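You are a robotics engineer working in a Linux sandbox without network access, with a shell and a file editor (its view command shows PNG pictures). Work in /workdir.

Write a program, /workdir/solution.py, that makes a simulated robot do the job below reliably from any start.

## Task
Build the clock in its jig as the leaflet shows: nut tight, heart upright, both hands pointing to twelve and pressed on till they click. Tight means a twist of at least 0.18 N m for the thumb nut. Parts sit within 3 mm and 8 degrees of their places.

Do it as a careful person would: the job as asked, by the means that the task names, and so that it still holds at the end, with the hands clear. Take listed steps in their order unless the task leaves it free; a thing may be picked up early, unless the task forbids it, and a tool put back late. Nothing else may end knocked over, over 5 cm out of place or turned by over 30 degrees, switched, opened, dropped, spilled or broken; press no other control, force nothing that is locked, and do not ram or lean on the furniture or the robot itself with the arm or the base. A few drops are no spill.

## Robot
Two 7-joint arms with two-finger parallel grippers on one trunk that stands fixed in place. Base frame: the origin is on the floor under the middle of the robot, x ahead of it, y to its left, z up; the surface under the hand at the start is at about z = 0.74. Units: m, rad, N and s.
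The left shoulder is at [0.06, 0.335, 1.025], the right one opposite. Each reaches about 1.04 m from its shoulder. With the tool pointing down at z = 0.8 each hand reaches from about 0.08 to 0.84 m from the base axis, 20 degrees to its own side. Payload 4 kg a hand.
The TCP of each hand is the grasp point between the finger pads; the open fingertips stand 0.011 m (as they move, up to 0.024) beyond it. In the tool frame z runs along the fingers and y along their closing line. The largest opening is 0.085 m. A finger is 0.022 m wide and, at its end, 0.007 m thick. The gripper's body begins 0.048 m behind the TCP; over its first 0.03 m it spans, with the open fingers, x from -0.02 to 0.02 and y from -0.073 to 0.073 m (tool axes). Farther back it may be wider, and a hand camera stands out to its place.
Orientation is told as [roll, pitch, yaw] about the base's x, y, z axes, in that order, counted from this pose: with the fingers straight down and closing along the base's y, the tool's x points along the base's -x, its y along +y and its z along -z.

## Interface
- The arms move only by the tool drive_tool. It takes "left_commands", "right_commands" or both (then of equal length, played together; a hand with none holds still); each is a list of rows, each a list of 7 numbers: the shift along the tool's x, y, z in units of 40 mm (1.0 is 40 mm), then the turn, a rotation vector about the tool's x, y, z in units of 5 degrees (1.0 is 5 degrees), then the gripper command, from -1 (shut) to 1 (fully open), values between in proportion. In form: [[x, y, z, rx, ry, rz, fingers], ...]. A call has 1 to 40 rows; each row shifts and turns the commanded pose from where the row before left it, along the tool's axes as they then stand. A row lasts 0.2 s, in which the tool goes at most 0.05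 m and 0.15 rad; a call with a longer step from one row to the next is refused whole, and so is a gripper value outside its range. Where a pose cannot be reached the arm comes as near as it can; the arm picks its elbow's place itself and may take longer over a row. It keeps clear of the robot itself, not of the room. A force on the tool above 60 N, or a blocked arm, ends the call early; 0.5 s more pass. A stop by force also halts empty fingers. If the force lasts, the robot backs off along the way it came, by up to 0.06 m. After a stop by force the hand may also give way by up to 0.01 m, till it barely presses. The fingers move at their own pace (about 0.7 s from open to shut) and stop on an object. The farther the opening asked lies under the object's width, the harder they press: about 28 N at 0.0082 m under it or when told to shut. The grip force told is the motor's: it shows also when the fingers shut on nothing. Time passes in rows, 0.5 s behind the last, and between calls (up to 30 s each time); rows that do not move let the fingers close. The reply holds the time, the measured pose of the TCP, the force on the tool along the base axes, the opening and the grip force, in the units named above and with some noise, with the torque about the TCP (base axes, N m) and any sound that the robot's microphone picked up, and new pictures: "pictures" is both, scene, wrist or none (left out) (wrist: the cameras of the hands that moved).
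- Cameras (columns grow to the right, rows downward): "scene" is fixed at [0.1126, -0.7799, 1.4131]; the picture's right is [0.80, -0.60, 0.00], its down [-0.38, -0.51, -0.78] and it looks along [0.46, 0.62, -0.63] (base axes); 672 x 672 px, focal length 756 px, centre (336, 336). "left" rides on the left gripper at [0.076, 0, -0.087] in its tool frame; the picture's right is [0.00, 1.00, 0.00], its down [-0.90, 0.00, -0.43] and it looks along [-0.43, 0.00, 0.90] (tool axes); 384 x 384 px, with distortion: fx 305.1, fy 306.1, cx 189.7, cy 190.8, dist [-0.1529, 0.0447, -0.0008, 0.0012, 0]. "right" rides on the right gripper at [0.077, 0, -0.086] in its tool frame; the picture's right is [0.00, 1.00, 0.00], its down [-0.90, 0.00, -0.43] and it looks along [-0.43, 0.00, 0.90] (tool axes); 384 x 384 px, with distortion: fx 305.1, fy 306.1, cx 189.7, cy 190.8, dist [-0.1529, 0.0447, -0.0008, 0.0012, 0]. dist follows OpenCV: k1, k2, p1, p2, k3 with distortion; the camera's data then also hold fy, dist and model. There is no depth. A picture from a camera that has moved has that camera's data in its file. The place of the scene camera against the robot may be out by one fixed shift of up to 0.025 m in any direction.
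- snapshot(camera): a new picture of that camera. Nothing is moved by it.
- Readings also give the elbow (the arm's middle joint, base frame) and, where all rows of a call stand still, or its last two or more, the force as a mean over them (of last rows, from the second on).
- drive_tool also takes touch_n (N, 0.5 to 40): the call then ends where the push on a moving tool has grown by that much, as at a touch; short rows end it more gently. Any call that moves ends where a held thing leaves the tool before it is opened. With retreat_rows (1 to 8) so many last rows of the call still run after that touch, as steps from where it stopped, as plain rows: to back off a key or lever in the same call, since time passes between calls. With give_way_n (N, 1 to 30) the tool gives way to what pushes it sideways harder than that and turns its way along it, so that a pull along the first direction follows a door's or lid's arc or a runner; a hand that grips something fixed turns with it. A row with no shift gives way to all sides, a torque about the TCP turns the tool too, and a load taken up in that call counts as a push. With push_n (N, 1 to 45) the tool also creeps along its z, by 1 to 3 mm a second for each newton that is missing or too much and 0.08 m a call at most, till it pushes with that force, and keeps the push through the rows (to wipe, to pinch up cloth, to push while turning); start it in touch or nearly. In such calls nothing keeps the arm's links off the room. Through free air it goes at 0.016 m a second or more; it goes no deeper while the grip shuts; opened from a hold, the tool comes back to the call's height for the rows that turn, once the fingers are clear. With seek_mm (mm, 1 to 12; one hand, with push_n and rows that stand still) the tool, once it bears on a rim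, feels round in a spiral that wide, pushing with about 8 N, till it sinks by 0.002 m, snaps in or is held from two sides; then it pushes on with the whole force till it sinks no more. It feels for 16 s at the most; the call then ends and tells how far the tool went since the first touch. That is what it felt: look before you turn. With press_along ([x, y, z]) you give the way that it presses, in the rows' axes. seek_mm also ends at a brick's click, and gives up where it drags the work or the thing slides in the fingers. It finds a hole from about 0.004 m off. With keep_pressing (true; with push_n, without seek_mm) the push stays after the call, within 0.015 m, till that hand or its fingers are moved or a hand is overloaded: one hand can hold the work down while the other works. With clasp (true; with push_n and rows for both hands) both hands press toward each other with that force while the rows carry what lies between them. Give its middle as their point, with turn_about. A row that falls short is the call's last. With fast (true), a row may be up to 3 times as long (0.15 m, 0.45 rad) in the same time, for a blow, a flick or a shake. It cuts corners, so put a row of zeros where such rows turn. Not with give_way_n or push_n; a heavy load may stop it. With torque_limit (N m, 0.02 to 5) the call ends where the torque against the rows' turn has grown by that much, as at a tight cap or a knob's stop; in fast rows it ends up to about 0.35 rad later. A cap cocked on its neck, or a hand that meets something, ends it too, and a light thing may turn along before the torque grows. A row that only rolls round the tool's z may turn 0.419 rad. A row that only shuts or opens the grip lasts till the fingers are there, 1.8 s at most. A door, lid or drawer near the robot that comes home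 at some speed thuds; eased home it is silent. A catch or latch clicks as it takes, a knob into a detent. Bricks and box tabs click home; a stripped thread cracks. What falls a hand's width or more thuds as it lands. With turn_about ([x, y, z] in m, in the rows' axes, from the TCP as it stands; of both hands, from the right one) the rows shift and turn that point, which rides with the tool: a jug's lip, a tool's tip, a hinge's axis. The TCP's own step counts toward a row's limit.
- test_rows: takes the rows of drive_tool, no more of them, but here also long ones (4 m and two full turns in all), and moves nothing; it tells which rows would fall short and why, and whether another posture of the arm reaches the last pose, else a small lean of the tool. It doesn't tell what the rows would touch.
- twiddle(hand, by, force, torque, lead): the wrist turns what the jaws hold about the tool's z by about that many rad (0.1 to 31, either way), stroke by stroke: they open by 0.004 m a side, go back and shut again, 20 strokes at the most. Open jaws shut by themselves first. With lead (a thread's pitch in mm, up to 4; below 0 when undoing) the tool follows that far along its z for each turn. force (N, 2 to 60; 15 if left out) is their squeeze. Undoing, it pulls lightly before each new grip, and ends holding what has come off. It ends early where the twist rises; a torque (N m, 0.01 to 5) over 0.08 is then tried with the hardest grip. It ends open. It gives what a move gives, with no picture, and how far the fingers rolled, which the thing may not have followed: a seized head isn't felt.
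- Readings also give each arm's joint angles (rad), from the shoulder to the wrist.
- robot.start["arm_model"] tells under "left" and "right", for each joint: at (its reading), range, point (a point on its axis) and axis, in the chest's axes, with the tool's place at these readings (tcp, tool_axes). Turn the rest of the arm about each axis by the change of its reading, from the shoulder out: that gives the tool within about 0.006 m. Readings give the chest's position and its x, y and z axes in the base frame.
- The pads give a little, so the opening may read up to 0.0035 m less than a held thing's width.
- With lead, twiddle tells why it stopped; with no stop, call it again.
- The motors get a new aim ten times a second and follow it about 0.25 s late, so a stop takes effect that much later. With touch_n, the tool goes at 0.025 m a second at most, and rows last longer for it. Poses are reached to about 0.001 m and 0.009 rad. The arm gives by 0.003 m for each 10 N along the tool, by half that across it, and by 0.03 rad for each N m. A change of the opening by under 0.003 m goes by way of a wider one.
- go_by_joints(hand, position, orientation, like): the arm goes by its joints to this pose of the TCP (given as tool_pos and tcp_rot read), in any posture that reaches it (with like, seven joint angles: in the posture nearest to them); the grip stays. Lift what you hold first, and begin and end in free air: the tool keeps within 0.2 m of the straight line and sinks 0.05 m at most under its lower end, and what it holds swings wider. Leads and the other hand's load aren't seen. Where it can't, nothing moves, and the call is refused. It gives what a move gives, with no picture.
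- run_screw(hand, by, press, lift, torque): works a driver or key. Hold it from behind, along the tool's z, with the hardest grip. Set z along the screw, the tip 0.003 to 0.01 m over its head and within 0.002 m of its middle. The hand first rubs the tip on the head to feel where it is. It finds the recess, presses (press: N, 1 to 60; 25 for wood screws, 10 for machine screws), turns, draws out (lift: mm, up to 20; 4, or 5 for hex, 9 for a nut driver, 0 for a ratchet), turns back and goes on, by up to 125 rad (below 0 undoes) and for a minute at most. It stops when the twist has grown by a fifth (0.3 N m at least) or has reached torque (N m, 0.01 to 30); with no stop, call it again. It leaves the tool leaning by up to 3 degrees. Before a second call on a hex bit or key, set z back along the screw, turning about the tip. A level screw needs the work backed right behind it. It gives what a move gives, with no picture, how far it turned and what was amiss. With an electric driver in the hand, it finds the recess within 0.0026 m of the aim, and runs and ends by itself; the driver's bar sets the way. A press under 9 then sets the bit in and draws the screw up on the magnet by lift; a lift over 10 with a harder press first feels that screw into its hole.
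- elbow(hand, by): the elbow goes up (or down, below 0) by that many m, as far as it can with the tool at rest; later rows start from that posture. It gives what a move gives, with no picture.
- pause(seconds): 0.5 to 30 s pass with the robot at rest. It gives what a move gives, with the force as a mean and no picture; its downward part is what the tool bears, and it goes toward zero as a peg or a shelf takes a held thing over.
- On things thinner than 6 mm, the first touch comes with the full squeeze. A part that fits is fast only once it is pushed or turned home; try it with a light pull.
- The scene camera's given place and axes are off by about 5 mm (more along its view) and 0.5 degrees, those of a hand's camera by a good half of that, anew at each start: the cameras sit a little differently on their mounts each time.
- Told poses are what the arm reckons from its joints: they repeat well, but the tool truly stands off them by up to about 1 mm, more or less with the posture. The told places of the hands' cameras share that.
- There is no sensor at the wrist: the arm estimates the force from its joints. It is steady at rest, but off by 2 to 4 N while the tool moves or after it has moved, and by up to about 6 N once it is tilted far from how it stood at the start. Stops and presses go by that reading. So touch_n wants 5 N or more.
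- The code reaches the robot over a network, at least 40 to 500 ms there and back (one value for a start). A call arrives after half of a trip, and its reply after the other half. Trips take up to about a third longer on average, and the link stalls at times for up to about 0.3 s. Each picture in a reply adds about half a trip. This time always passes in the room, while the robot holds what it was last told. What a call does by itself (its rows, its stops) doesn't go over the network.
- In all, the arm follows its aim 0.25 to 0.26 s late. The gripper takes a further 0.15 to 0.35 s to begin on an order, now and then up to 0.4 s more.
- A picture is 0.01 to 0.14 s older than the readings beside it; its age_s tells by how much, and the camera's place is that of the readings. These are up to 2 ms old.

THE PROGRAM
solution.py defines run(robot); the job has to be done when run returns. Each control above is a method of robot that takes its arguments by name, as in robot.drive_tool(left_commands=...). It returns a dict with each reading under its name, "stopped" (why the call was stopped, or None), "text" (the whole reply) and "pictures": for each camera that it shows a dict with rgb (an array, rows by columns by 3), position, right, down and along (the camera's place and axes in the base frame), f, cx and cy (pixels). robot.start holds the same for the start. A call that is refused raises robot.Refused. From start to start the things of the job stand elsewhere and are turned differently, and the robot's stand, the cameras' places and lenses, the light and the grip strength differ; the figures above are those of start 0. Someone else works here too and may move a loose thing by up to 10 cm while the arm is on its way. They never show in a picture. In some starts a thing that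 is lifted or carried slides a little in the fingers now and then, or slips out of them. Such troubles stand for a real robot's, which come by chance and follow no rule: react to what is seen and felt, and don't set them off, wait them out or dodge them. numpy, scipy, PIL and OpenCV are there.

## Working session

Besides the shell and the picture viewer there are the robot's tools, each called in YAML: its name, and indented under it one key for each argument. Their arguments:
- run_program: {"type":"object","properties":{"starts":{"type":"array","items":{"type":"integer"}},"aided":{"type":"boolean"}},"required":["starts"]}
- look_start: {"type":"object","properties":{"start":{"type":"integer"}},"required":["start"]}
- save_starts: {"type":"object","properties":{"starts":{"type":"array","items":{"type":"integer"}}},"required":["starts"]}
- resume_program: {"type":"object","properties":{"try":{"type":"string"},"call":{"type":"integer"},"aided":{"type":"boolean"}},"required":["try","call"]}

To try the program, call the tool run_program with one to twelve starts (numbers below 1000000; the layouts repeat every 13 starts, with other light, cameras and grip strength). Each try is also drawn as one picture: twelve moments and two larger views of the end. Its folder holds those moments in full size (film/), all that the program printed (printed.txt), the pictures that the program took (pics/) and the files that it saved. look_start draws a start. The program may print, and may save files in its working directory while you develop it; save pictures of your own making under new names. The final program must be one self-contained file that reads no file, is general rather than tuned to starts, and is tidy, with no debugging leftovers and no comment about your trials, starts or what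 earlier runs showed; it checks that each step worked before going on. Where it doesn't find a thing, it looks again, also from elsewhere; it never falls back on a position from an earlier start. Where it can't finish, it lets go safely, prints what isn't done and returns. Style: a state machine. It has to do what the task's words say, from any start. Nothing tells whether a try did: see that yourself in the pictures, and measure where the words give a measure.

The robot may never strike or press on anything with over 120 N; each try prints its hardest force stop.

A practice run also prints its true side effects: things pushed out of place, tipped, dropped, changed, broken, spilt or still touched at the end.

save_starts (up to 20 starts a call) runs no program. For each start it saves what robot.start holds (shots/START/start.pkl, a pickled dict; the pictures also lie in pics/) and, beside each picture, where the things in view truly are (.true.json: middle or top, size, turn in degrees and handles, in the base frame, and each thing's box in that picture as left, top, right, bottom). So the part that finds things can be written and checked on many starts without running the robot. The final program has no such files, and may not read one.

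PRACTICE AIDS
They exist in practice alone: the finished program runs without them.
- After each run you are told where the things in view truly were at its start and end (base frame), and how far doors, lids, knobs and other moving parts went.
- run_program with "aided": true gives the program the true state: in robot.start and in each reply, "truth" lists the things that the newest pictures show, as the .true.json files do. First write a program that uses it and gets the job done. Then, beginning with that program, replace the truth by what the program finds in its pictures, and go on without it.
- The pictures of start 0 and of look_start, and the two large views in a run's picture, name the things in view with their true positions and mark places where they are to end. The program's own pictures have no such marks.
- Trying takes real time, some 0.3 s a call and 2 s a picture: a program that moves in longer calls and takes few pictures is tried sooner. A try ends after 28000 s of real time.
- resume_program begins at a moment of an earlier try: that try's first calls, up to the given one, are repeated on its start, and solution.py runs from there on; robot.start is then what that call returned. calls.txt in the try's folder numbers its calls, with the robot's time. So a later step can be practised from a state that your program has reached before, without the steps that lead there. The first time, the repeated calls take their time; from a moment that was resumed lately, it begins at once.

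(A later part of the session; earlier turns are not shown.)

View /workdir/v/a.png

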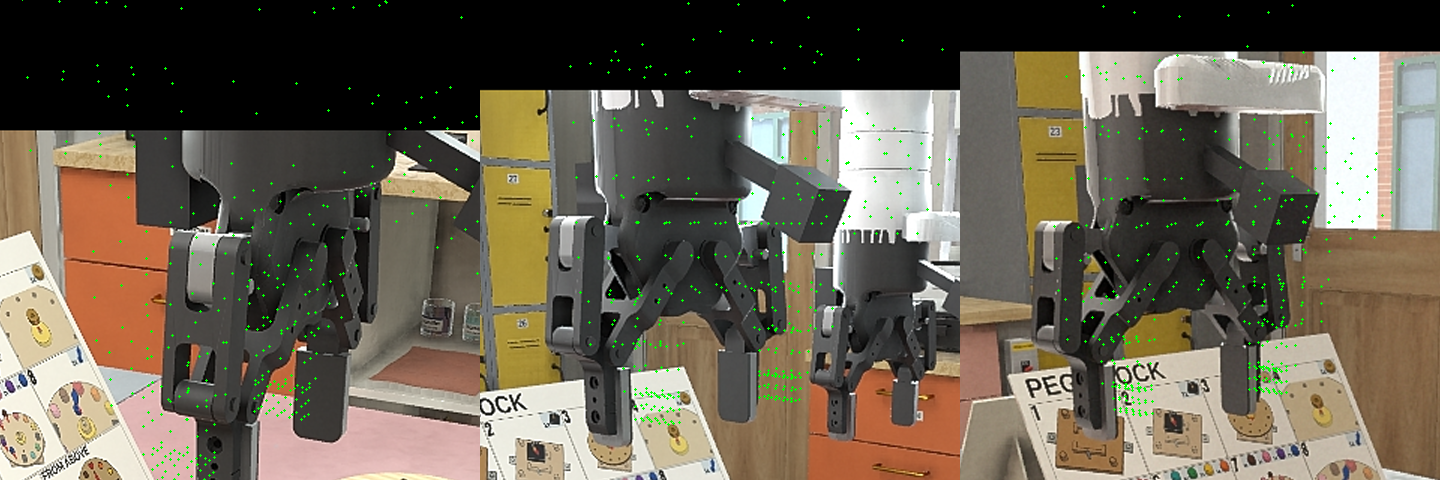

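```bash
cd /workdir; ls -la . src dev runs; cat src/10_geometry.py src/20_kit.py
```

```text
.:
total 44
drwxr-xr-x  9 agent agent 4096 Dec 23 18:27 .
drwxr-xr-x 22 root  root  4096 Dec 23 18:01 ..
drwxr-xr-x  2 agent agent 4096 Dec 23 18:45 dev
drwxr-xr-x  2 agent agent 4096 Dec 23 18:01 pics
drwxr-xr-x  9 agent agent 4096 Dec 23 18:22 runs
drwxr-xr-x 35 agent agent 4096 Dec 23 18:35 shots
-rw-r--r--  1 agent agent 4463 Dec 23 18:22 solution.py
drwxr-xr-x  2 agent agent 4096 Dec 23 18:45 src
drwxr-xr-x  3 agent agent 4096 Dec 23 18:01 start0
drwxr-xr-x  2 agent agent 4096 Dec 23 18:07 v

dev:
total 84
drwxr-xr-x 2 agent agent 4096 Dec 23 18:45 .
drwxr-xr-x 9 agent agent 4096 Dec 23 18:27 ..
-rw-r--r-- 1 agent agent 1949 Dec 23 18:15 ba.py
-rw-r--r-- 1 agent agent 1851 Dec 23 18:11 base0.py
-rw-r--r-- 1 agent agent  176 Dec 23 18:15 c0r.npy
-rw-r--r-- 1 agent agent 1595 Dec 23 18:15 cam.py
-rw-r--r-- 1 agent agent 2278 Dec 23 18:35 col.py
-rw-r--r-- 1 agent agent 1888 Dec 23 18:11 e1.py
-rw-r--r-- 1 agent agent 1184 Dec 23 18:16 e2.py
-rw-r--r-- 1 agent agent 2612 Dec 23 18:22 e3.py
-rw-r--r-- 1 agent agent  736 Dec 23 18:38 lib.py
-rw-r--r-- 1 agent agent 1424 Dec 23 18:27 m1.py
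-rw-r--r-- 1 agent agent 2644 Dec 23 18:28 m2.py
-rw-r--r-- 1 agent agent 1213 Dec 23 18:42 m3.py
-rw-r--r-- 1 agent agent 3957 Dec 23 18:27 meas.py
-rw-r--r-- 1 agent agent  643 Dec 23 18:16 o1.py
-rw-r--r-- 1 agent agent 1203 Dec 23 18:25 o2.py
-rw-r--r-- 1 agent agent  369 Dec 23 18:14 sheet.py
-rw-r--r-- 1 agent agent  429 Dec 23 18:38 t1.py
-rw-r--r-- 1 agent agent 2501 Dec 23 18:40 t2.py
-rw-r--r-- 1 agent agent  568 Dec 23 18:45 t3.py

runs:
total 36
drwxr-xr-x 9 agent agent 4096 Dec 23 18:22 .
drwxr-xr-x 9 agent agent 4096 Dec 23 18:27 ..
drwxr-xr-x 3 agent agent 4096 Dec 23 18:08 002_start2
drwxr-xr-x 4 agent agent 4096 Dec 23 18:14 003_start0
drwxr-xr-x 4 agent agent 4096 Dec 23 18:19 004_start0
drwxr-xr-x 4 agent agent 4096 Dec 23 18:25 005_start10
drwxr-xr-x 4 agent agent 4096 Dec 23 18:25 005_start11
drwxr-xr-x 4 agent agent 4096 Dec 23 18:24 005_start7
drwxr-xr-x 4 agent agent 4096 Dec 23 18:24 005_start8

src:
total 60
drwxr-xr-x 2 agent agent  4096 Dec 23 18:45 .
drwxr-xr-x 9 agent agent  4096 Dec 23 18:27 ..
-rw-r--r-- 1 agent agent  5970 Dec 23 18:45 10_geometry.py
-rw-r--r-- 1 agent agent  5469 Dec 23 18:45 20_kit.py
-rw-r--r-- 1 agent agent  7209 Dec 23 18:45 30_vision.py
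-rw-r--r-- 1 agent agent  7936 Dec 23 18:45 35_fit.py
-rw-r--r-- 1 agent agent  8071 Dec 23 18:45 40_bench.py
-rw-r--r-- 1 agent agent 10660 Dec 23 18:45 50_arm.py
import itertools
import math
from dataclasses import dataclass, field
from functools import cache, cached_property

import cv2
import numpy as np
from scipy.spatial.transform import Rotation

MM = 0.001
DEG = math.pi / 180
TURN = 2 * math.pi
X, Y, Z = np.eye(3)


# ---------------------------------------------------------------- geometry

def spin(vector):
    """Rotation matrix of a rotation vector."""
    return cv2.Rodrigues(np.asarray(vector, float))[0]


def spin_vector(rotation):
    """Rotation vector of a rotation matrix."""
    return Rotation.from_matrix(rotation).as_rotvec()


def frame(origin=(0, 0, 0), axes=None):
    """A 4 x 4 pose."""
    pose = np.eye(4)
    pose[:3, 3] = origin
    if axes is not None:
        pose[:3, :3] = axes
    return pose


def upright(x, y, z, yaw=0.0):
    return frame((x, y, z), spin(Z * yaw))


def apply(pose, points):
    return np.asarray(points, float) @ pose[:3, :3].T + pose[:3, 3]


def inverse(pose):
    return frame(-pose[:3, :3].T @ pose[:3, 3], pose[:3, :3].T)


def azimuth(vector):
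    return math.atan2(vector[1], vector[0])


def heading(angle):
    return np.array([math.cos(angle), math.sin(angle), 0.0])


def wrap(angle, period=TURN):
    return (angle + period / 2) % period - period / 2


def lean(pose):
    """Angle between a pose's z and the vertical."""
    return math.acos(np.clip(pose[2, 2], -1, 1))


def norm(vector):
    return float(np.linalg.norm(vector))


def unit(vectors):
    return vectors / np.maximum(np.linalg.norm(vectors, axis=-1, keepdims=True), 1e-12)


def ring(radius, x=0.0, y=0.0, corners=32):
    angles = np.arange(corners) * TURN / corners
    return np.c_[x + radius * np.cos(angles), y + radius * np.sin(angles)]


def box(x0, x1, y0, y1):
    return np.array([[x0, y0], [x1, y0], [x1, y1], [x0, y1]], float)


def square(side, x=0.0, y=0.0):
    return box(x - side / 2, x + side / 2, y - side / 2, y + side / 2)


class Shape:
    """A body made of convex pieces.

    A piece is (paint, outline, levels), in mm: an anticlockwise outline, raised through levels
    that are a height or a (height, scale of the outline).
    """

    def __init__(self, *pieces):
        self.paints = [piece[0] for piece in pieces]
        self.corners, planes, ends, faces, owner = [], [], [], [], []
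        for index, (_, outline, levels) in enumerate(pieces):
            outline = np.asarray(outline, float)
            middle, n, first = outline.mean(0), len(outline), sum(map(len, planes))
            levels = [level if isinstance(level, tuple) else (level, 1.0) for level in levels]
            low = np.array([np.c_[middle + (outline - middle) * s, np.full(n, z)] for z, s in levels]) * MM
            beside = np.roll(low, -1, 1)
            normals = unit(np.cross(beside[:-1] - low[:-1], low[1:] - low[:-1])).reshape(-1, 3)
            sides = np.c_[normals, -(normals * low[:-1].reshape(-1, 3)).sum(1)]
            planes.append(np.vstack([sides, [0, 0, -1, low[0, 0, 2]], [0, 0, 1, -low[-1, 0, 2]]]))
            side = first + np.arange(len(sides)).reshape(-1, n)
            band = np.vstack([np.full(n, first + len(sides)), side, np.full(n, first + len(sides) + 1)])
            ends += [np.stack([low, beside], 2).reshape(-1, 2, 3), np.stack([low[:-1], low[1:]], 2).reshape(-1, 2, 3)]
            faces += [np.c_[band[:-1].ravel(), band[1:].ravel()], np.c_[side.ravel(), np.roll(side, 1, 1).ravel()]]
            owner += [index] * (2 * len(sides) + n)
            self.corners.append(low.reshape(-1, 3))
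        self.first = np.cumsum([0] + [len(p) for p in planes[:-1]])
        self.planes, self.ends, self.faces = np.vstack(planes), np.vstack(ends), np.vstack(faces)
        self.owner = np.array(owner)
        self.sharp = (self.planes[self.faces[:, 0], :3] * self.planes[self.faces[:, 1], :3]).sum(1) < 0.5
        self.points = np.vstack(self.corners)
        self.middle = self.corners[0].mean(0)
        self.radius = np.linalg.norm(self.points[:, :2], axis=1).max()

    def height(self, points):
        """Signed distance of points from every face's plane."""
        return points @ self.planes[:, :3].T + self.planes[:, 3]

    def gaps(self, points):
        """A lower bound of each point's distance from each piece, below zero inside it."""
        return np.maximum.reduceat(self.height(points), self.first, axis=1)

    def hides(self, eye, points, swell=-0.05 * MM):
        """Whether the body stands between the eye and each point."""
        start, end = self.height(eye[None]) - swell, self.height(points) - swell
        crossing = start / np.where(np.abs(start - end) < 1e-12, 1e-12, start - end)
        enter = np.where(start > 0, np.where(end < 0, crossing, 2.0), 0.0)
        leave = np.where((start <= 0) & (end > 0), crossing, 1.0)
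        return (np.maximum.reduceat(enter, self.first, axis=1)
                < np.minimum.reduceat(leave, self.first, axis=1)).any(1)

    def edges(self, eye, spacing):
        """Evenly spaced places on the edges that the eye sees: (edge numbers, fractions along them)."""
        front = (self.height(eye[None])[0] > 0)[self.faces]
        seen = np.flatnonzero((front[:, 0] != front[:, 1]) | (front.all(1) & self.sharp))
        along = self.ends[seen, 1] - self.ends[seen, 0]
        length = np.linalg.norm(np.cross(along, unit(self.ends[seen, 0] - eye)), axis=1) + 1e-9
        total = np.cumsum(length)
        marks = np.arange(spacing / 2, total[-1], spacing)
        which = np.searchsorted(total, marks)
        edge, fraction = seen[which], 1 - (total[which] - marks) / length[which]
        points = self.on_edges(edge, fraction)
        gaps = self.gaps(points)
        gaps[np.arange(len(edge)), self.owner[edge]] = 1.0
        keep = (gaps.min(1) > 0.05 * MM) & ~self.hides(eye, points)
        return edge[keep], fraction[keep]

    def on_edges(self, edge, fraction):
        return self.ends[edge, 0] + (self.ends[edge, 1] - self.ends[edge, 0]) * fraction[:, None]


# ---------------------------------------------------------------- the kit
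# Each body has its origin under its middle, z up and x toward twelve o'clock. Sizes are in mm.

def stem(outline):
    return "wood", outline, [(0, 0.75), 1.2, 9]


def lobe(side):
    points = np.vstack([ring(6, 3.3, side * 5.75, 24), [-11, 0]])
    return "red", cv2.convexHull(np.float32(points))[:, 0], [8.5, 22]


def clock_hand(paint, height, width, length):
    blade = [(3, -2.5), (0.7 * length, -width), (length, 0), (0.7 * length, width), (3, 2.5)]
    return [(paint, ring(7.9), [0, height]), (paint, blade, [1.5, 3.3])]


def hole(outline, height):
    return "hole", outline, [height + 0.06, height + 0.1]


def hour_place(hour):
    return 80 * heading(-hour * 30 * DEG)[:2]


def jig_shape():
    pieces = [("wood", square(149), [0, 10]), ("wood", box(-36.3, -28.6, -28.6, 28.6), [10, 20]),
              ("steel", ring(2.3, -46, 0, 12), [10, 35])]
    for side in (1, -1):
        pieces.append(("white", box(-11, 11, *sorted((side * 74, side * 95))), [0, 2.5]))
        pieces.append(("wood", box(28.6, 36.3, *sorted((side * 9.7, side * 28.6))), [10, 20]))
        for end in (1, -1):
            pieces.append(("wood", box(*sorted((end * 14.3, end * 36.3)), *sorted((side * 28.6, side * 36.3))), [10, 20]))
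            pieces.append(("wood", ring(8, end * 56, side * 56, 24), [10, 26]))
    return Shape(*pieces)


def dial_shape():
    holes = [hole(ring(3.9, *hour_place(h), 16) if h % 3 else square(7.95, *hour_place(h)), 10) for h in range(12)]
    return Shape(("wood", ring(100, corners=72), [0, 10]), ("yellow", ring(21), [9.5, 19.3]),
                 hole(ring(3.2, -46, 0, 16), 10), hole(ring(4.1, corners=16), 19.3), *holes)


JIG, DIAL = jig_shape(), dial_shape()
BOARD = Shape(("wood", box(-69, 69, -90, 90), [0, 12]))
LEAFLET = Shape(("white", box(0, 297, -210, 210), [-3, 0]))
BEHIND_LEAFLET = Shape(("white", box(-5, 305, -213, 213), [-260, 2]))
LEAFLET_FROM_JIG = frame((0.194, 0, 0), spin(Y * -60 * DEG))
MOVEMENT = Shape(("black", square(56), [0, 16.3]), ("black", box(27, 44, -8.5, 8.5), [0, 4]),
                 ("brass", ring(4, corners=12), [16, 43]), ("white", ring(2.8, corners=12), [42, 57]),
                 ("brass", ring(1.4, corners=8), [56, 62]))
NUT = Shape(("brass", ring(13, corners=12), [0, 9.3]), hole(ring(4.1, corners=16), 9.3))
SQUARE = Shape(("black", square(17.8), [8.5, 22]), stem(square(7.6)))
HEART = Shape(lobe(1), lobe(-1), stem(square(7.6)))
HOUR_HAND = Shape(*clock_hand("blue", 10, 7.75, 46), hole(ring(2.3, corners=12), 10))
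MINUTE_HAND = Shape(*clock_hand("red", 12.5, 5.8, 67))


def round_peg(paint):
    return Shape((paint, ring(9.9), [8.5, 21.3, (23.3, 0.82)]), stem(ring(3.85, corners=16)))


def tipped(directions=(), leans=()):
    """The ways a part can lie: upright, and leaning by each angle toward each of its own directions."""
    return [np.eye(3)] + [spin(heading((direction + 90) * DEG) * angle * DEG) for angle in leans
                          for direction in directions[:1 if angle == 180 else None]]


@dataclass(eq=False)
class Part:
    name: str
    kind: str
    shape: Shape
    period: float           # the turn about its axis after which it is the same; 0 if it is round
    rests: list             # the ways it can lie
    band: tuple             # from and to which height (mm) the fingers may hold it
    grips: tuple            # directions (degrees) across which it can be held; empty for any
    tilts: tuple            # least and most tilt (degrees) of the tool that seats it
    hour: int = 0

    @property
    def paint(self):
        return self.shape.paints[0]

    @cached_property
    def held_points(self):
        """The corners of the piece that is held."""
        return np.vstack(self.shape.corners[:2]) if self.shape is HEART else self.shape.corners[self.kind == "dial"]

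    def difference(self, one, other):
        """Angle between two poses, the part's symmetry left out."""
        tip = math.acos(np.clip(one[:3, 2] @ other[:3, 2], -1, 1))
        if not self.period:
            return tip
        return max(tip, abs(wrap(azimuth(other[:3, :3].T @ one[:3, 0]), self.period)))


def leaflet_steps():
    """The parts in the order in which the leaflet adds them."""
    fallen, tilts = (48, 90, 180), (-35, 40)
    steps = [Part("movement", "movement", MOVEMENT, TURN, tipped(), (3, 16), (90,), (-15, 30)),
             Part("dial", "dial", DIAL, TURN, tipped(), (10, 19.3), (), (-10, 25)),
             Part("thumb nut", "nut", NUT, TURN / 12, tipped([15], [90]), (0, 9.3), range(15, 180, 30), (0, 0))]
    steps += [Part(f"square peg at {hour}", "peg", SQUARE, TURN / 4, tipped([0], fallen), (8.5, 22), (0, 90), tilts, hour)
              for hour in (3, 6, 9)]
    steps += [Part("heart peg at 12", "peg", HEART, TURN, tipped(range(0, 360, 45), fallen), (8.5, 22),
                   (0, 45, 90, 135), tilts, 12)]
    steps += [Part(f"{paint} peg at {hour}", "peg", round_peg(paint), 0, tipped([0], fallen), (8.5, 21.3), (), tilts, hour)
              for paint, hour in (("teal", 5), ("green", 4), ("yellow", 2), ("orange", 1),
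                                  ("brown", 11), ("pink", 10), ("purple", 8), ("blue", 7))]
    return steps + [Part(name, "hand", shape, TURN, tipped([90, -90], [90, 180]), (0, height), (78, 90, 102), (-10, 25))
                    for name, shape, height in (("hour hand", HOUR_HAND, 10), ("minute hand", MINUTE_HAND, 12.5))]
```

```bash
cd /workdir; cat src/30_vision.py src/35_fit.py
```

```text
# ---------------------------------------------------------------- vision

# Paints as (log red/green, log blue/green, least and most log brightness), relative to the table.
PAINTS = {
    "table": (0.0, 0.0, -0.7, 0.5), "white": (-0.25, 0.04, -0.1, 1.0), "black": (-0.21, 0.0, -3.0, -0.35),
    "wood": (-0.04, -0.36, -0.3, 0.6), "brown": (0.1, -0.21, -1.3, -0.2), "red": (0.72, 0.03, -0.9, 0.5),
    "orange": (0.27, -0.72, -0.4, 0.6), "brass": (-0.05, -0.9, -1.0, 0.5), "yellow": (-0.21, -0.95, -0.1, 0.7),
    "green": (-1.03, -0.5, -0.7, 0.5), "teal": (-1.2, 0.02, -0.7, 0.6), "blue": (-0.66, 0.5, -0.6, 0.6),
    "purple": (0.13, 0.66, -0.6, 0.6), "pink": (0.15, 0.18, -0.2, 0.7),
}
LABEL = {paint: number for number, paint in enumerate(PAINTS)}
WARM = ("orange", "brass", "yellow")


def paint_cost(tones, paint):
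    """How unlike a paint each tone is."""
    red, blue, least, most = PAINTS[paint]
    light = tones[..., 2]
    depth = math.hypot(red, blue)
    c, s = (red / depth, blue / depth) if depth else (1.0, 0.0)
    along, across = 0.045 + 0.22 * depth, 0.045 + 0.07 * depth
    u, v = tones[..., 0] - red, tones[..., 1] - blue
    if paint == "black":    # its dark sides mirror the table
        u = u - np.clip(u, 0, np.clip(-0.6 - light, 0, 0.3))
    return (((c * u + s * v) / along) ** 2 + ((c * v - s * u) / across) ** 2
            + ((light - np.clip(light, least, most)) / 0.1) ** 2 + 2 * math.log(along * across / 0.045 ** 2))


def gripper_shape(opening):
    """The fingers and the palm as the hand's camera sees them, in the tool frame."""
    half, tip = opening / 2 / MM, finger_tip(opening) / MM
    pieces = [("hand", box(-22, 22, -45, 45), [-90, -47])]
    for side in (1, -1):
        pieces.append(("hand", box(-11.3, 11.3, *sorted((side * (half + 0.2), side * (half + 8.5)))), [tip - 39, tip + 0.5]))
        pieces.append(("hand", box(-9, 9, *sorted((side * (half + 5), side * (half + 16)))), [tip - 40, tip - 12]))
        pieces.append(("hand", box(-16, 16, *sorted((side * (half - 1), side * (half + 32)))), [tip - 70, tip - 33]))
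        pieces.append(("hand", box(-21, 21, *sorted((side * (half + 12), side * 78))), [tip - 90, tip - 42]))
    return Shape(*pieces)


def finger_tip(opening):
    """How far the fingertips stand beyond the TCP."""
    return float(np.interp(opening, [0.0, 0.021, 0.032, 0.043, 0.054, 0.064, 0.075, 0.085],
                           [0.0240, 0.0242, 0.0236, 0.0225, 0.0207, 0.0184, 0.0153, 0.0117]))


class View:
    """A picture of a hand's camera, with the tool's pose and the correction of the camera's mount."""

    def __init__(self, picture, tool, opening, mount):
        self.rgb = np.asarray(picture["rgb"], np.float32)
        self.size = np.array(self.rgb.shape[1::-1])
        u, _, vt = np.linalg.svd(np.array([picture["right"], picture["down"], picture["along"]], float).T)
        self.told = frame(picture["position"], u @ vt)
        self.focal = np.array([picture["f"], picture.get("fy", picture["f"])], float)
        self.centre = np.array([picture["cx"], picture["cy"]], float)
        self.distortion = np.array(picture.get("dist", np.zeros(5)), float)
        self.tool, self.gripper, self.masks = tool, gripper_shape(opening), {}
        self.remount(mount)

    def remount(self, mount):
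        self.pose = self.told @ frame(mount[:3], spin(mount[3:]))
        self.eye = self.pose[:3, 3]

    def project(self, points):
        local = (points - self.eye) @ self.pose[:3, :3]
        flat = np.clip(local[..., :2] / np.maximum(local[..., 2:], 1e-3), -2, 2)
        x, y = flat[..., 0], flat[..., 1]
        k1, k2, p1, p2, k3 = self.distortion
        r = x * x + y * y
        gain = 1 + r * (k1 + r * (k2 + r * k3))
        return np.stack([x * gain + 2 * p1 * x * y + p2 * (r + 2 * x * x),
                         y * gain + p1 * (r + 2 * y * y) + 2 * p2 * x * y], -1) * self.focal + self.centre

    def rays(self, pixels):
        pixels = np.asarray(pixels, float)
        matrix = np.array([[self.focal[0], 0, self.centre[0]], [0, self.focal[1], self.centre[1]], [0, 0, 1]])
        flat = cv2.undistortPoints(pixels.reshape(-1, 1, 2), matrix, self.distortion).reshape(pixels.shape)
        return unit(np.concatenate([flat, np.ones_like(flat[..., :1])], -1) @ self.pose[:3, :3].T)

    def at_height(self, pixels, z):
        rays = self.rays(pixels)
        return self.eye + rays * (z - self.eye[2]) / np.minimum(rays[..., 2:], -0.05)

    def shows(self, points, others=(), border=3):
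        """Whether points lie in the picture and behind neither the gripper nor the other bodies."""
        pixels = self.project(points)
        seen = ((pixels >= border) & (pixels <= self.size - 1 - border)).all(1)
        for shape, pose in ((self.gripper, self.tool), *others):
            back = inverse(pose)
            seen &= ~shape.hides(apply(back, self.eye), apply(back, points), 0.2 * MM)
        return seen

    def silhouette(self, shape, pose, paints=None):
        mask = np.zeros(self.rgb.shape[:2], np.uint8)
        for paint, corners in zip(shape.paints, shape.corners):
            if paints is None or paint in paints:
                outline = np.int32(np.round(self.project(apply(pose, corners)) * 16))
                cv2.fillConvexPoly(mask, cv2.convexHull(outline), 1, cv2.LINE_8, 4)
        return mask > 0

    @cached_property
    def free(self):
        """The pixels that the gripper leaves free."""
        return cv2.dilate(np.uint8(self.silhouette(self.gripper, self.tool)), np.ones((3, 3))) == 0

    @cached_property
    def tones(self):
        """Log chroma and log brightness of each pixel, relative to the table around it."""
        level = np.log(cv2.GaussianBlur(self.rgb, (0, 0), 0.7) + 3)
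        chroma = level[..., ::2] - level[..., 1:2]
        table = (np.abs(chroma - [0.26, -0.02]) < [0.16, 0.14]).all(2) & (level[..., 1] > math.log(70)) & self.free
        if table.sum() < 200:
            table = self.free
        table &= np.linalg.norm(chroma - np.median(chroma[table], 0), axis=2) < 0.07
        small = cv2.resize(np.dstack([level * table[..., None], table]).astype(np.float32), (48, 48),
                           interpolation=cv2.INTER_AREA)
        small = cv2.GaussianBlur(small, (0, 0), 5) + 0.02 * small.mean((0, 1))
        level = level - cv2.resize(small[..., :3] / (small[..., 3:] + 1e-9), tuple(map(int, self.size)))
        return np.dstack([level[..., 0] - level[..., 1], level[..., 2] - level[..., 1], level.max(2)])

    @cached_property
    def costs(self):
        return {paint: paint_cost(self.tones, paint) for paint in PAINTS}

    @cached_property
    def labels(self):
        return np.where(self.free, np.argmin(list(self.costs.values()), 0), -1)

    def painted(self, *paints):
        return np.isin(self.labels, [LABEL[paint] for paint in paints])

    def mask(self, paint):
        """1 where a paint is seen, the warm paints taken as one; with None, where anything is."""
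        if paint not in self.masks:
            seen = self.free if paint is None else self.painted(*WARM) if paint in WARM else self.painted(paint)
            self.masks[paint] = np.float32(seen)
        return self.masks[paint]


def find_edges(view, shape, pose, reach, others=()):
    """Search the picture across each edge of the body, up to reach pixels to either side.

    Gives the body's edge points, the edges' normals in the picture, the pixels found and their weights.
    """
    eye = apply(inverse(pose), view.eye)
    spacing = max(1.5 * norm(eye) / view.focal[0], np.ptp(shape.points, axis=0).max() / 90)
    edge, fraction = shape.edges(eye, spacing)
    local = shape.on_edges(edge, fraction)
    seen = view.shows(apply(pose, local), others, reach + 2)
    edge, local = edge[seen], local[seen]
    if not len(edge):
        return local, np.zeros((0, 2)), np.zeros((0, 2)), np.zeros(0)
    pixels = view.project(apply(pose, local))
    step = 0.1 * MM * unit(shape.ends[edge, 1] - shape.ends[edge, 0])
    tangent = unit(view.project(apply(pose, local + step)) - pixels)
    normal = tangent[:, ::-1] * [1, -1]
    offsets = np.arange(-reach - 1.5, reach + 1.6, 0.5)
    profile = 0
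    for aside in (-1, 0, 1):
        grid = np.float32(pixels[:, None] + normal[:, None] * offsets[:, None] + aside * tangent[:, None])
        profile = profile + cv2.remap(view.rgb, grid[..., 0], grid[..., 1], cv2.INTER_CUBIC) / 3
    slope = np.linalg.norm(profile[:, 4:] - profile[:, :-4], axis=2)
    before, here, after, offsets = slope[:, :-2], slope[:, 1:-1], slope[:, 2:], offsets[3:-3]
    peaks = np.where((here >= before) & (here >= after), here, 0)
    best = np.arange(len(edge)), (peaks * np.exp(-0.5 * (offsets / reach) ** 2)).argmax(1)
    bend = np.minimum(before[best] - 2 * here[best] + after[best], -1e-6)
    offset = offsets[best[1]] + 0.5 * np.clip(0.5 * (before[best] - after[best]) / bend, -1, 1)
    return local, normal, pixels + normal * offset[:, None], np.clip((peaks[best] - 6) / 30, 0, 1)


def fit(shape, pose, views, slack, reaches=(5, 3, 2, 1.5), axes=None, others=(), mount=None):
    """Move a body until its edges lie on those in the views.

    slack is how far the pose may be out: mm along and degrees about the axes (the base's unless given).
    With mount, the camera's mount is fitted as well, in place. Gives the pose and the share of edges that agree.
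    """
    axes = np.eye(3) if axes is None else axes
    pivot = apply(pose, shape.middle)
    scale = np.r_[np.multiply(slack, [MM] * 3 + [DEG] * 3), np.repeat([4 * MM, 0.35 * DEG], 3) * (mount is not None)]
    loose = np.flatnonzero(scale)
    state = np.zeros(12)
    if mount is not None:
        state[6:] = mount / scale[6:]

    def moved(state):
        change = state * scale
        if mount is not None:
            for view in views:
                view.remount(change[6:])
        return frame(pivot + axes @ change[:3], spin(axes @ change[3:6])) @ frame(-pivot) @ pose

    def misses(state):
        now = moved(state)
        return np.concatenate([((view.project(apply(now, local)) - pixels) * normal).sum(1)
                               for view, (local, normal, pixels, _) in zip(views, found)])

    for reach in reaches:
        found = [find_edges(view, shape, moved(state), reach, others) for view in views]
        strength = np.concatenate([f[3] for f in found])
        if strength.sum() < 5:
            return pose, 0.0
        miss = misses(state)
        slopes = np.array([misses(state + 1e-3 * np.eye(12)[k]) - miss for k in loose]).T / 1e-3
        step = np.zeros(len(loose))
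        for _ in range(5):
            weighted = slopes.T * strength / (1 + ((miss + slopes @ step) / (0.3 * reach)) ** 2)
            step = -np.linalg.solve(weighted @ slopes + np.eye(len(loose)), weighted @ miss + state[loose])
        state[loose] += step
    agree = float(np.mean((np.abs(misses(state)) < 0.8) * np.minimum(3 * strength, 1)))
    if mount is not None:
        mount[:] = (state * scale)[6:]
    return moved(state), agree


def likeness(view, shape, pose, window=0):
    """How well the colours of a view match a small body: the overlap, 0 to 1, and the best pixel within the window."""
    paint = shape.paints[0]
    outlines = [view.project(apply(pose, corners)) for corners in shape.corners]
    margin = max(2, round(6 * MM * view.focal[0] / norm(view.eye - pose[:3, 3])))
    low = np.floor(np.vstack(outlines).min(0)).astype(int) - margin
    size = np.ceil(np.vstack(outlines).max(0)).astype(int) + margin - low
    centre = view.project(pose[:3, 3])
    if size.max() > view.size[0]:
        return 0.0, centre
    drawing = np.zeros(size[::-1], np.uint8)
    depth = [norm(apply(pose, corners.mean(0)) - view.eye) for corners in shape.corners]
    for index in np.argsort(depth)[::-1]:
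        shade = {paint: 1, "wood": 2}.get(shape.paints[index], 3)
        cv2.fillConvexPoly(drawing, cv2.convexHull(np.int32((outlines[index] - low) * 16)), shade, cv2.LINE_8, 4)
    around = (cv2.distanceTransform(np.uint8(drawing == 0), cv2.DIST_L2, 3) <= margin) & (drawing == 0)
    shift = np.float32([[1, 0, window - low[0]], [0, 1, window - low[1]]])
    own, wood, free = (cv2.warpAffine(mask, shift, tuple(map(int, size + 2 * window)))
                       for mask in (view.mask(paint), view.mask("wood"), view.mask(None)))

    def count(mask, region):
        return cv2.matchTemplate(mask, np.float32(region), cv2.TM_CCORR)

    hit = count(own, drawing == 1) + count(wood, drawing == 2) + count(free - own, drawing == 3)
    total = np.maximum(count(free, drawing > 0), 0.5 * (drawing > 0).sum()) + count(own, around)
    _, best, _, place = cv2.minMaxLoc(hit / (total + 1e-6))
    return best, centre + place - window


def rested(shape, turn, x, y, z):
    """The pose in which a body, so turned, lies on height z with its first piece over (x, y)."""
    middle = turn @ shape.middle
    return frame((x - middle[0], y - middle[1], z - (shape.points @ turn[2]).min()), turn)


def search_pose(part, views, spot, floors):
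    """Find how a part lies near a spot, on one of the floors, from views of which the first looks down."""
    shape, top = part.shape, views[0]
    window = round((8 * MM + 0.5 * np.ptp(shape.points, axis=0).max()) * top.focal[0] / (top.eye[2] - floors[0]))
    trials = []
    for floor, rest in itertools.product(floors, part.rests):
        period = part.period if abs(rest[2, 2]) > 0.99 else TURN
        for yaw in np.arange(0, max(period, 1e-3) - 1e-6, 12 * DEG):
            pose = rested(shape, spin(Z * yaw) @ rest, *spot, floor)
            score, pixel = likeness(top, shape, pose, window=window)
            pose[:3, 3] = top.at_height(pixel, pose[2, 3])
            trials.append((score, pose))
    trials.sort(key=lambda trial: -trial[0])
    trials = [(score + sum(likeness(view, shape, pose, window=2)[0] for view in views[1:]), pose)
              for score, pose in trials[:60]]
    trials.sort(key=lambda trial: -trial[0])
    results, tried = [], []
    for _, pose in trials:
        if len(tried) < 5 and all(part.difference(pose, other) > 28 * DEG for other in tried):
            tried.append(pose)
            pose, agree = settle(part, pose, views)
            score = np.mean([likeness(view, shape, pose)[0] for view in views])
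            results.append((score + 0.3 * agree + 0.02 * (lean(pose) < DEG), score, agree, pose))
    return max(results, key=lambda result: result[0])[1:]


def settle(part, pose, views):
    """Fit a resting part freely, then set it exactly level where it nearly is."""
    twist = 12 if part.period else 0
    pose, agree = fit(part.shape, pose, views, (3, 3, 2, 8, 8, twist), (4, 3, 2, 1.5), axes=pose[:3, :3] if not twist else None)
    for level in (0, 90 * DEG, 180 * DEG):
        if abs(lean(pose) - level) < 9 * DEG:
            middle = apply(pose, part.shape.middle)
            turn = spin(unit(np.cross(Z, pose[:3, 2])) * (level - lean(pose)))
            pose = frame(middle, turn) @ frame(-middle) @ pose
            pose, agree = fit(part.shape, pose, views, (2, 2, 1, 0, 0, 8), (2, 1.5))
    return pose, agree
```

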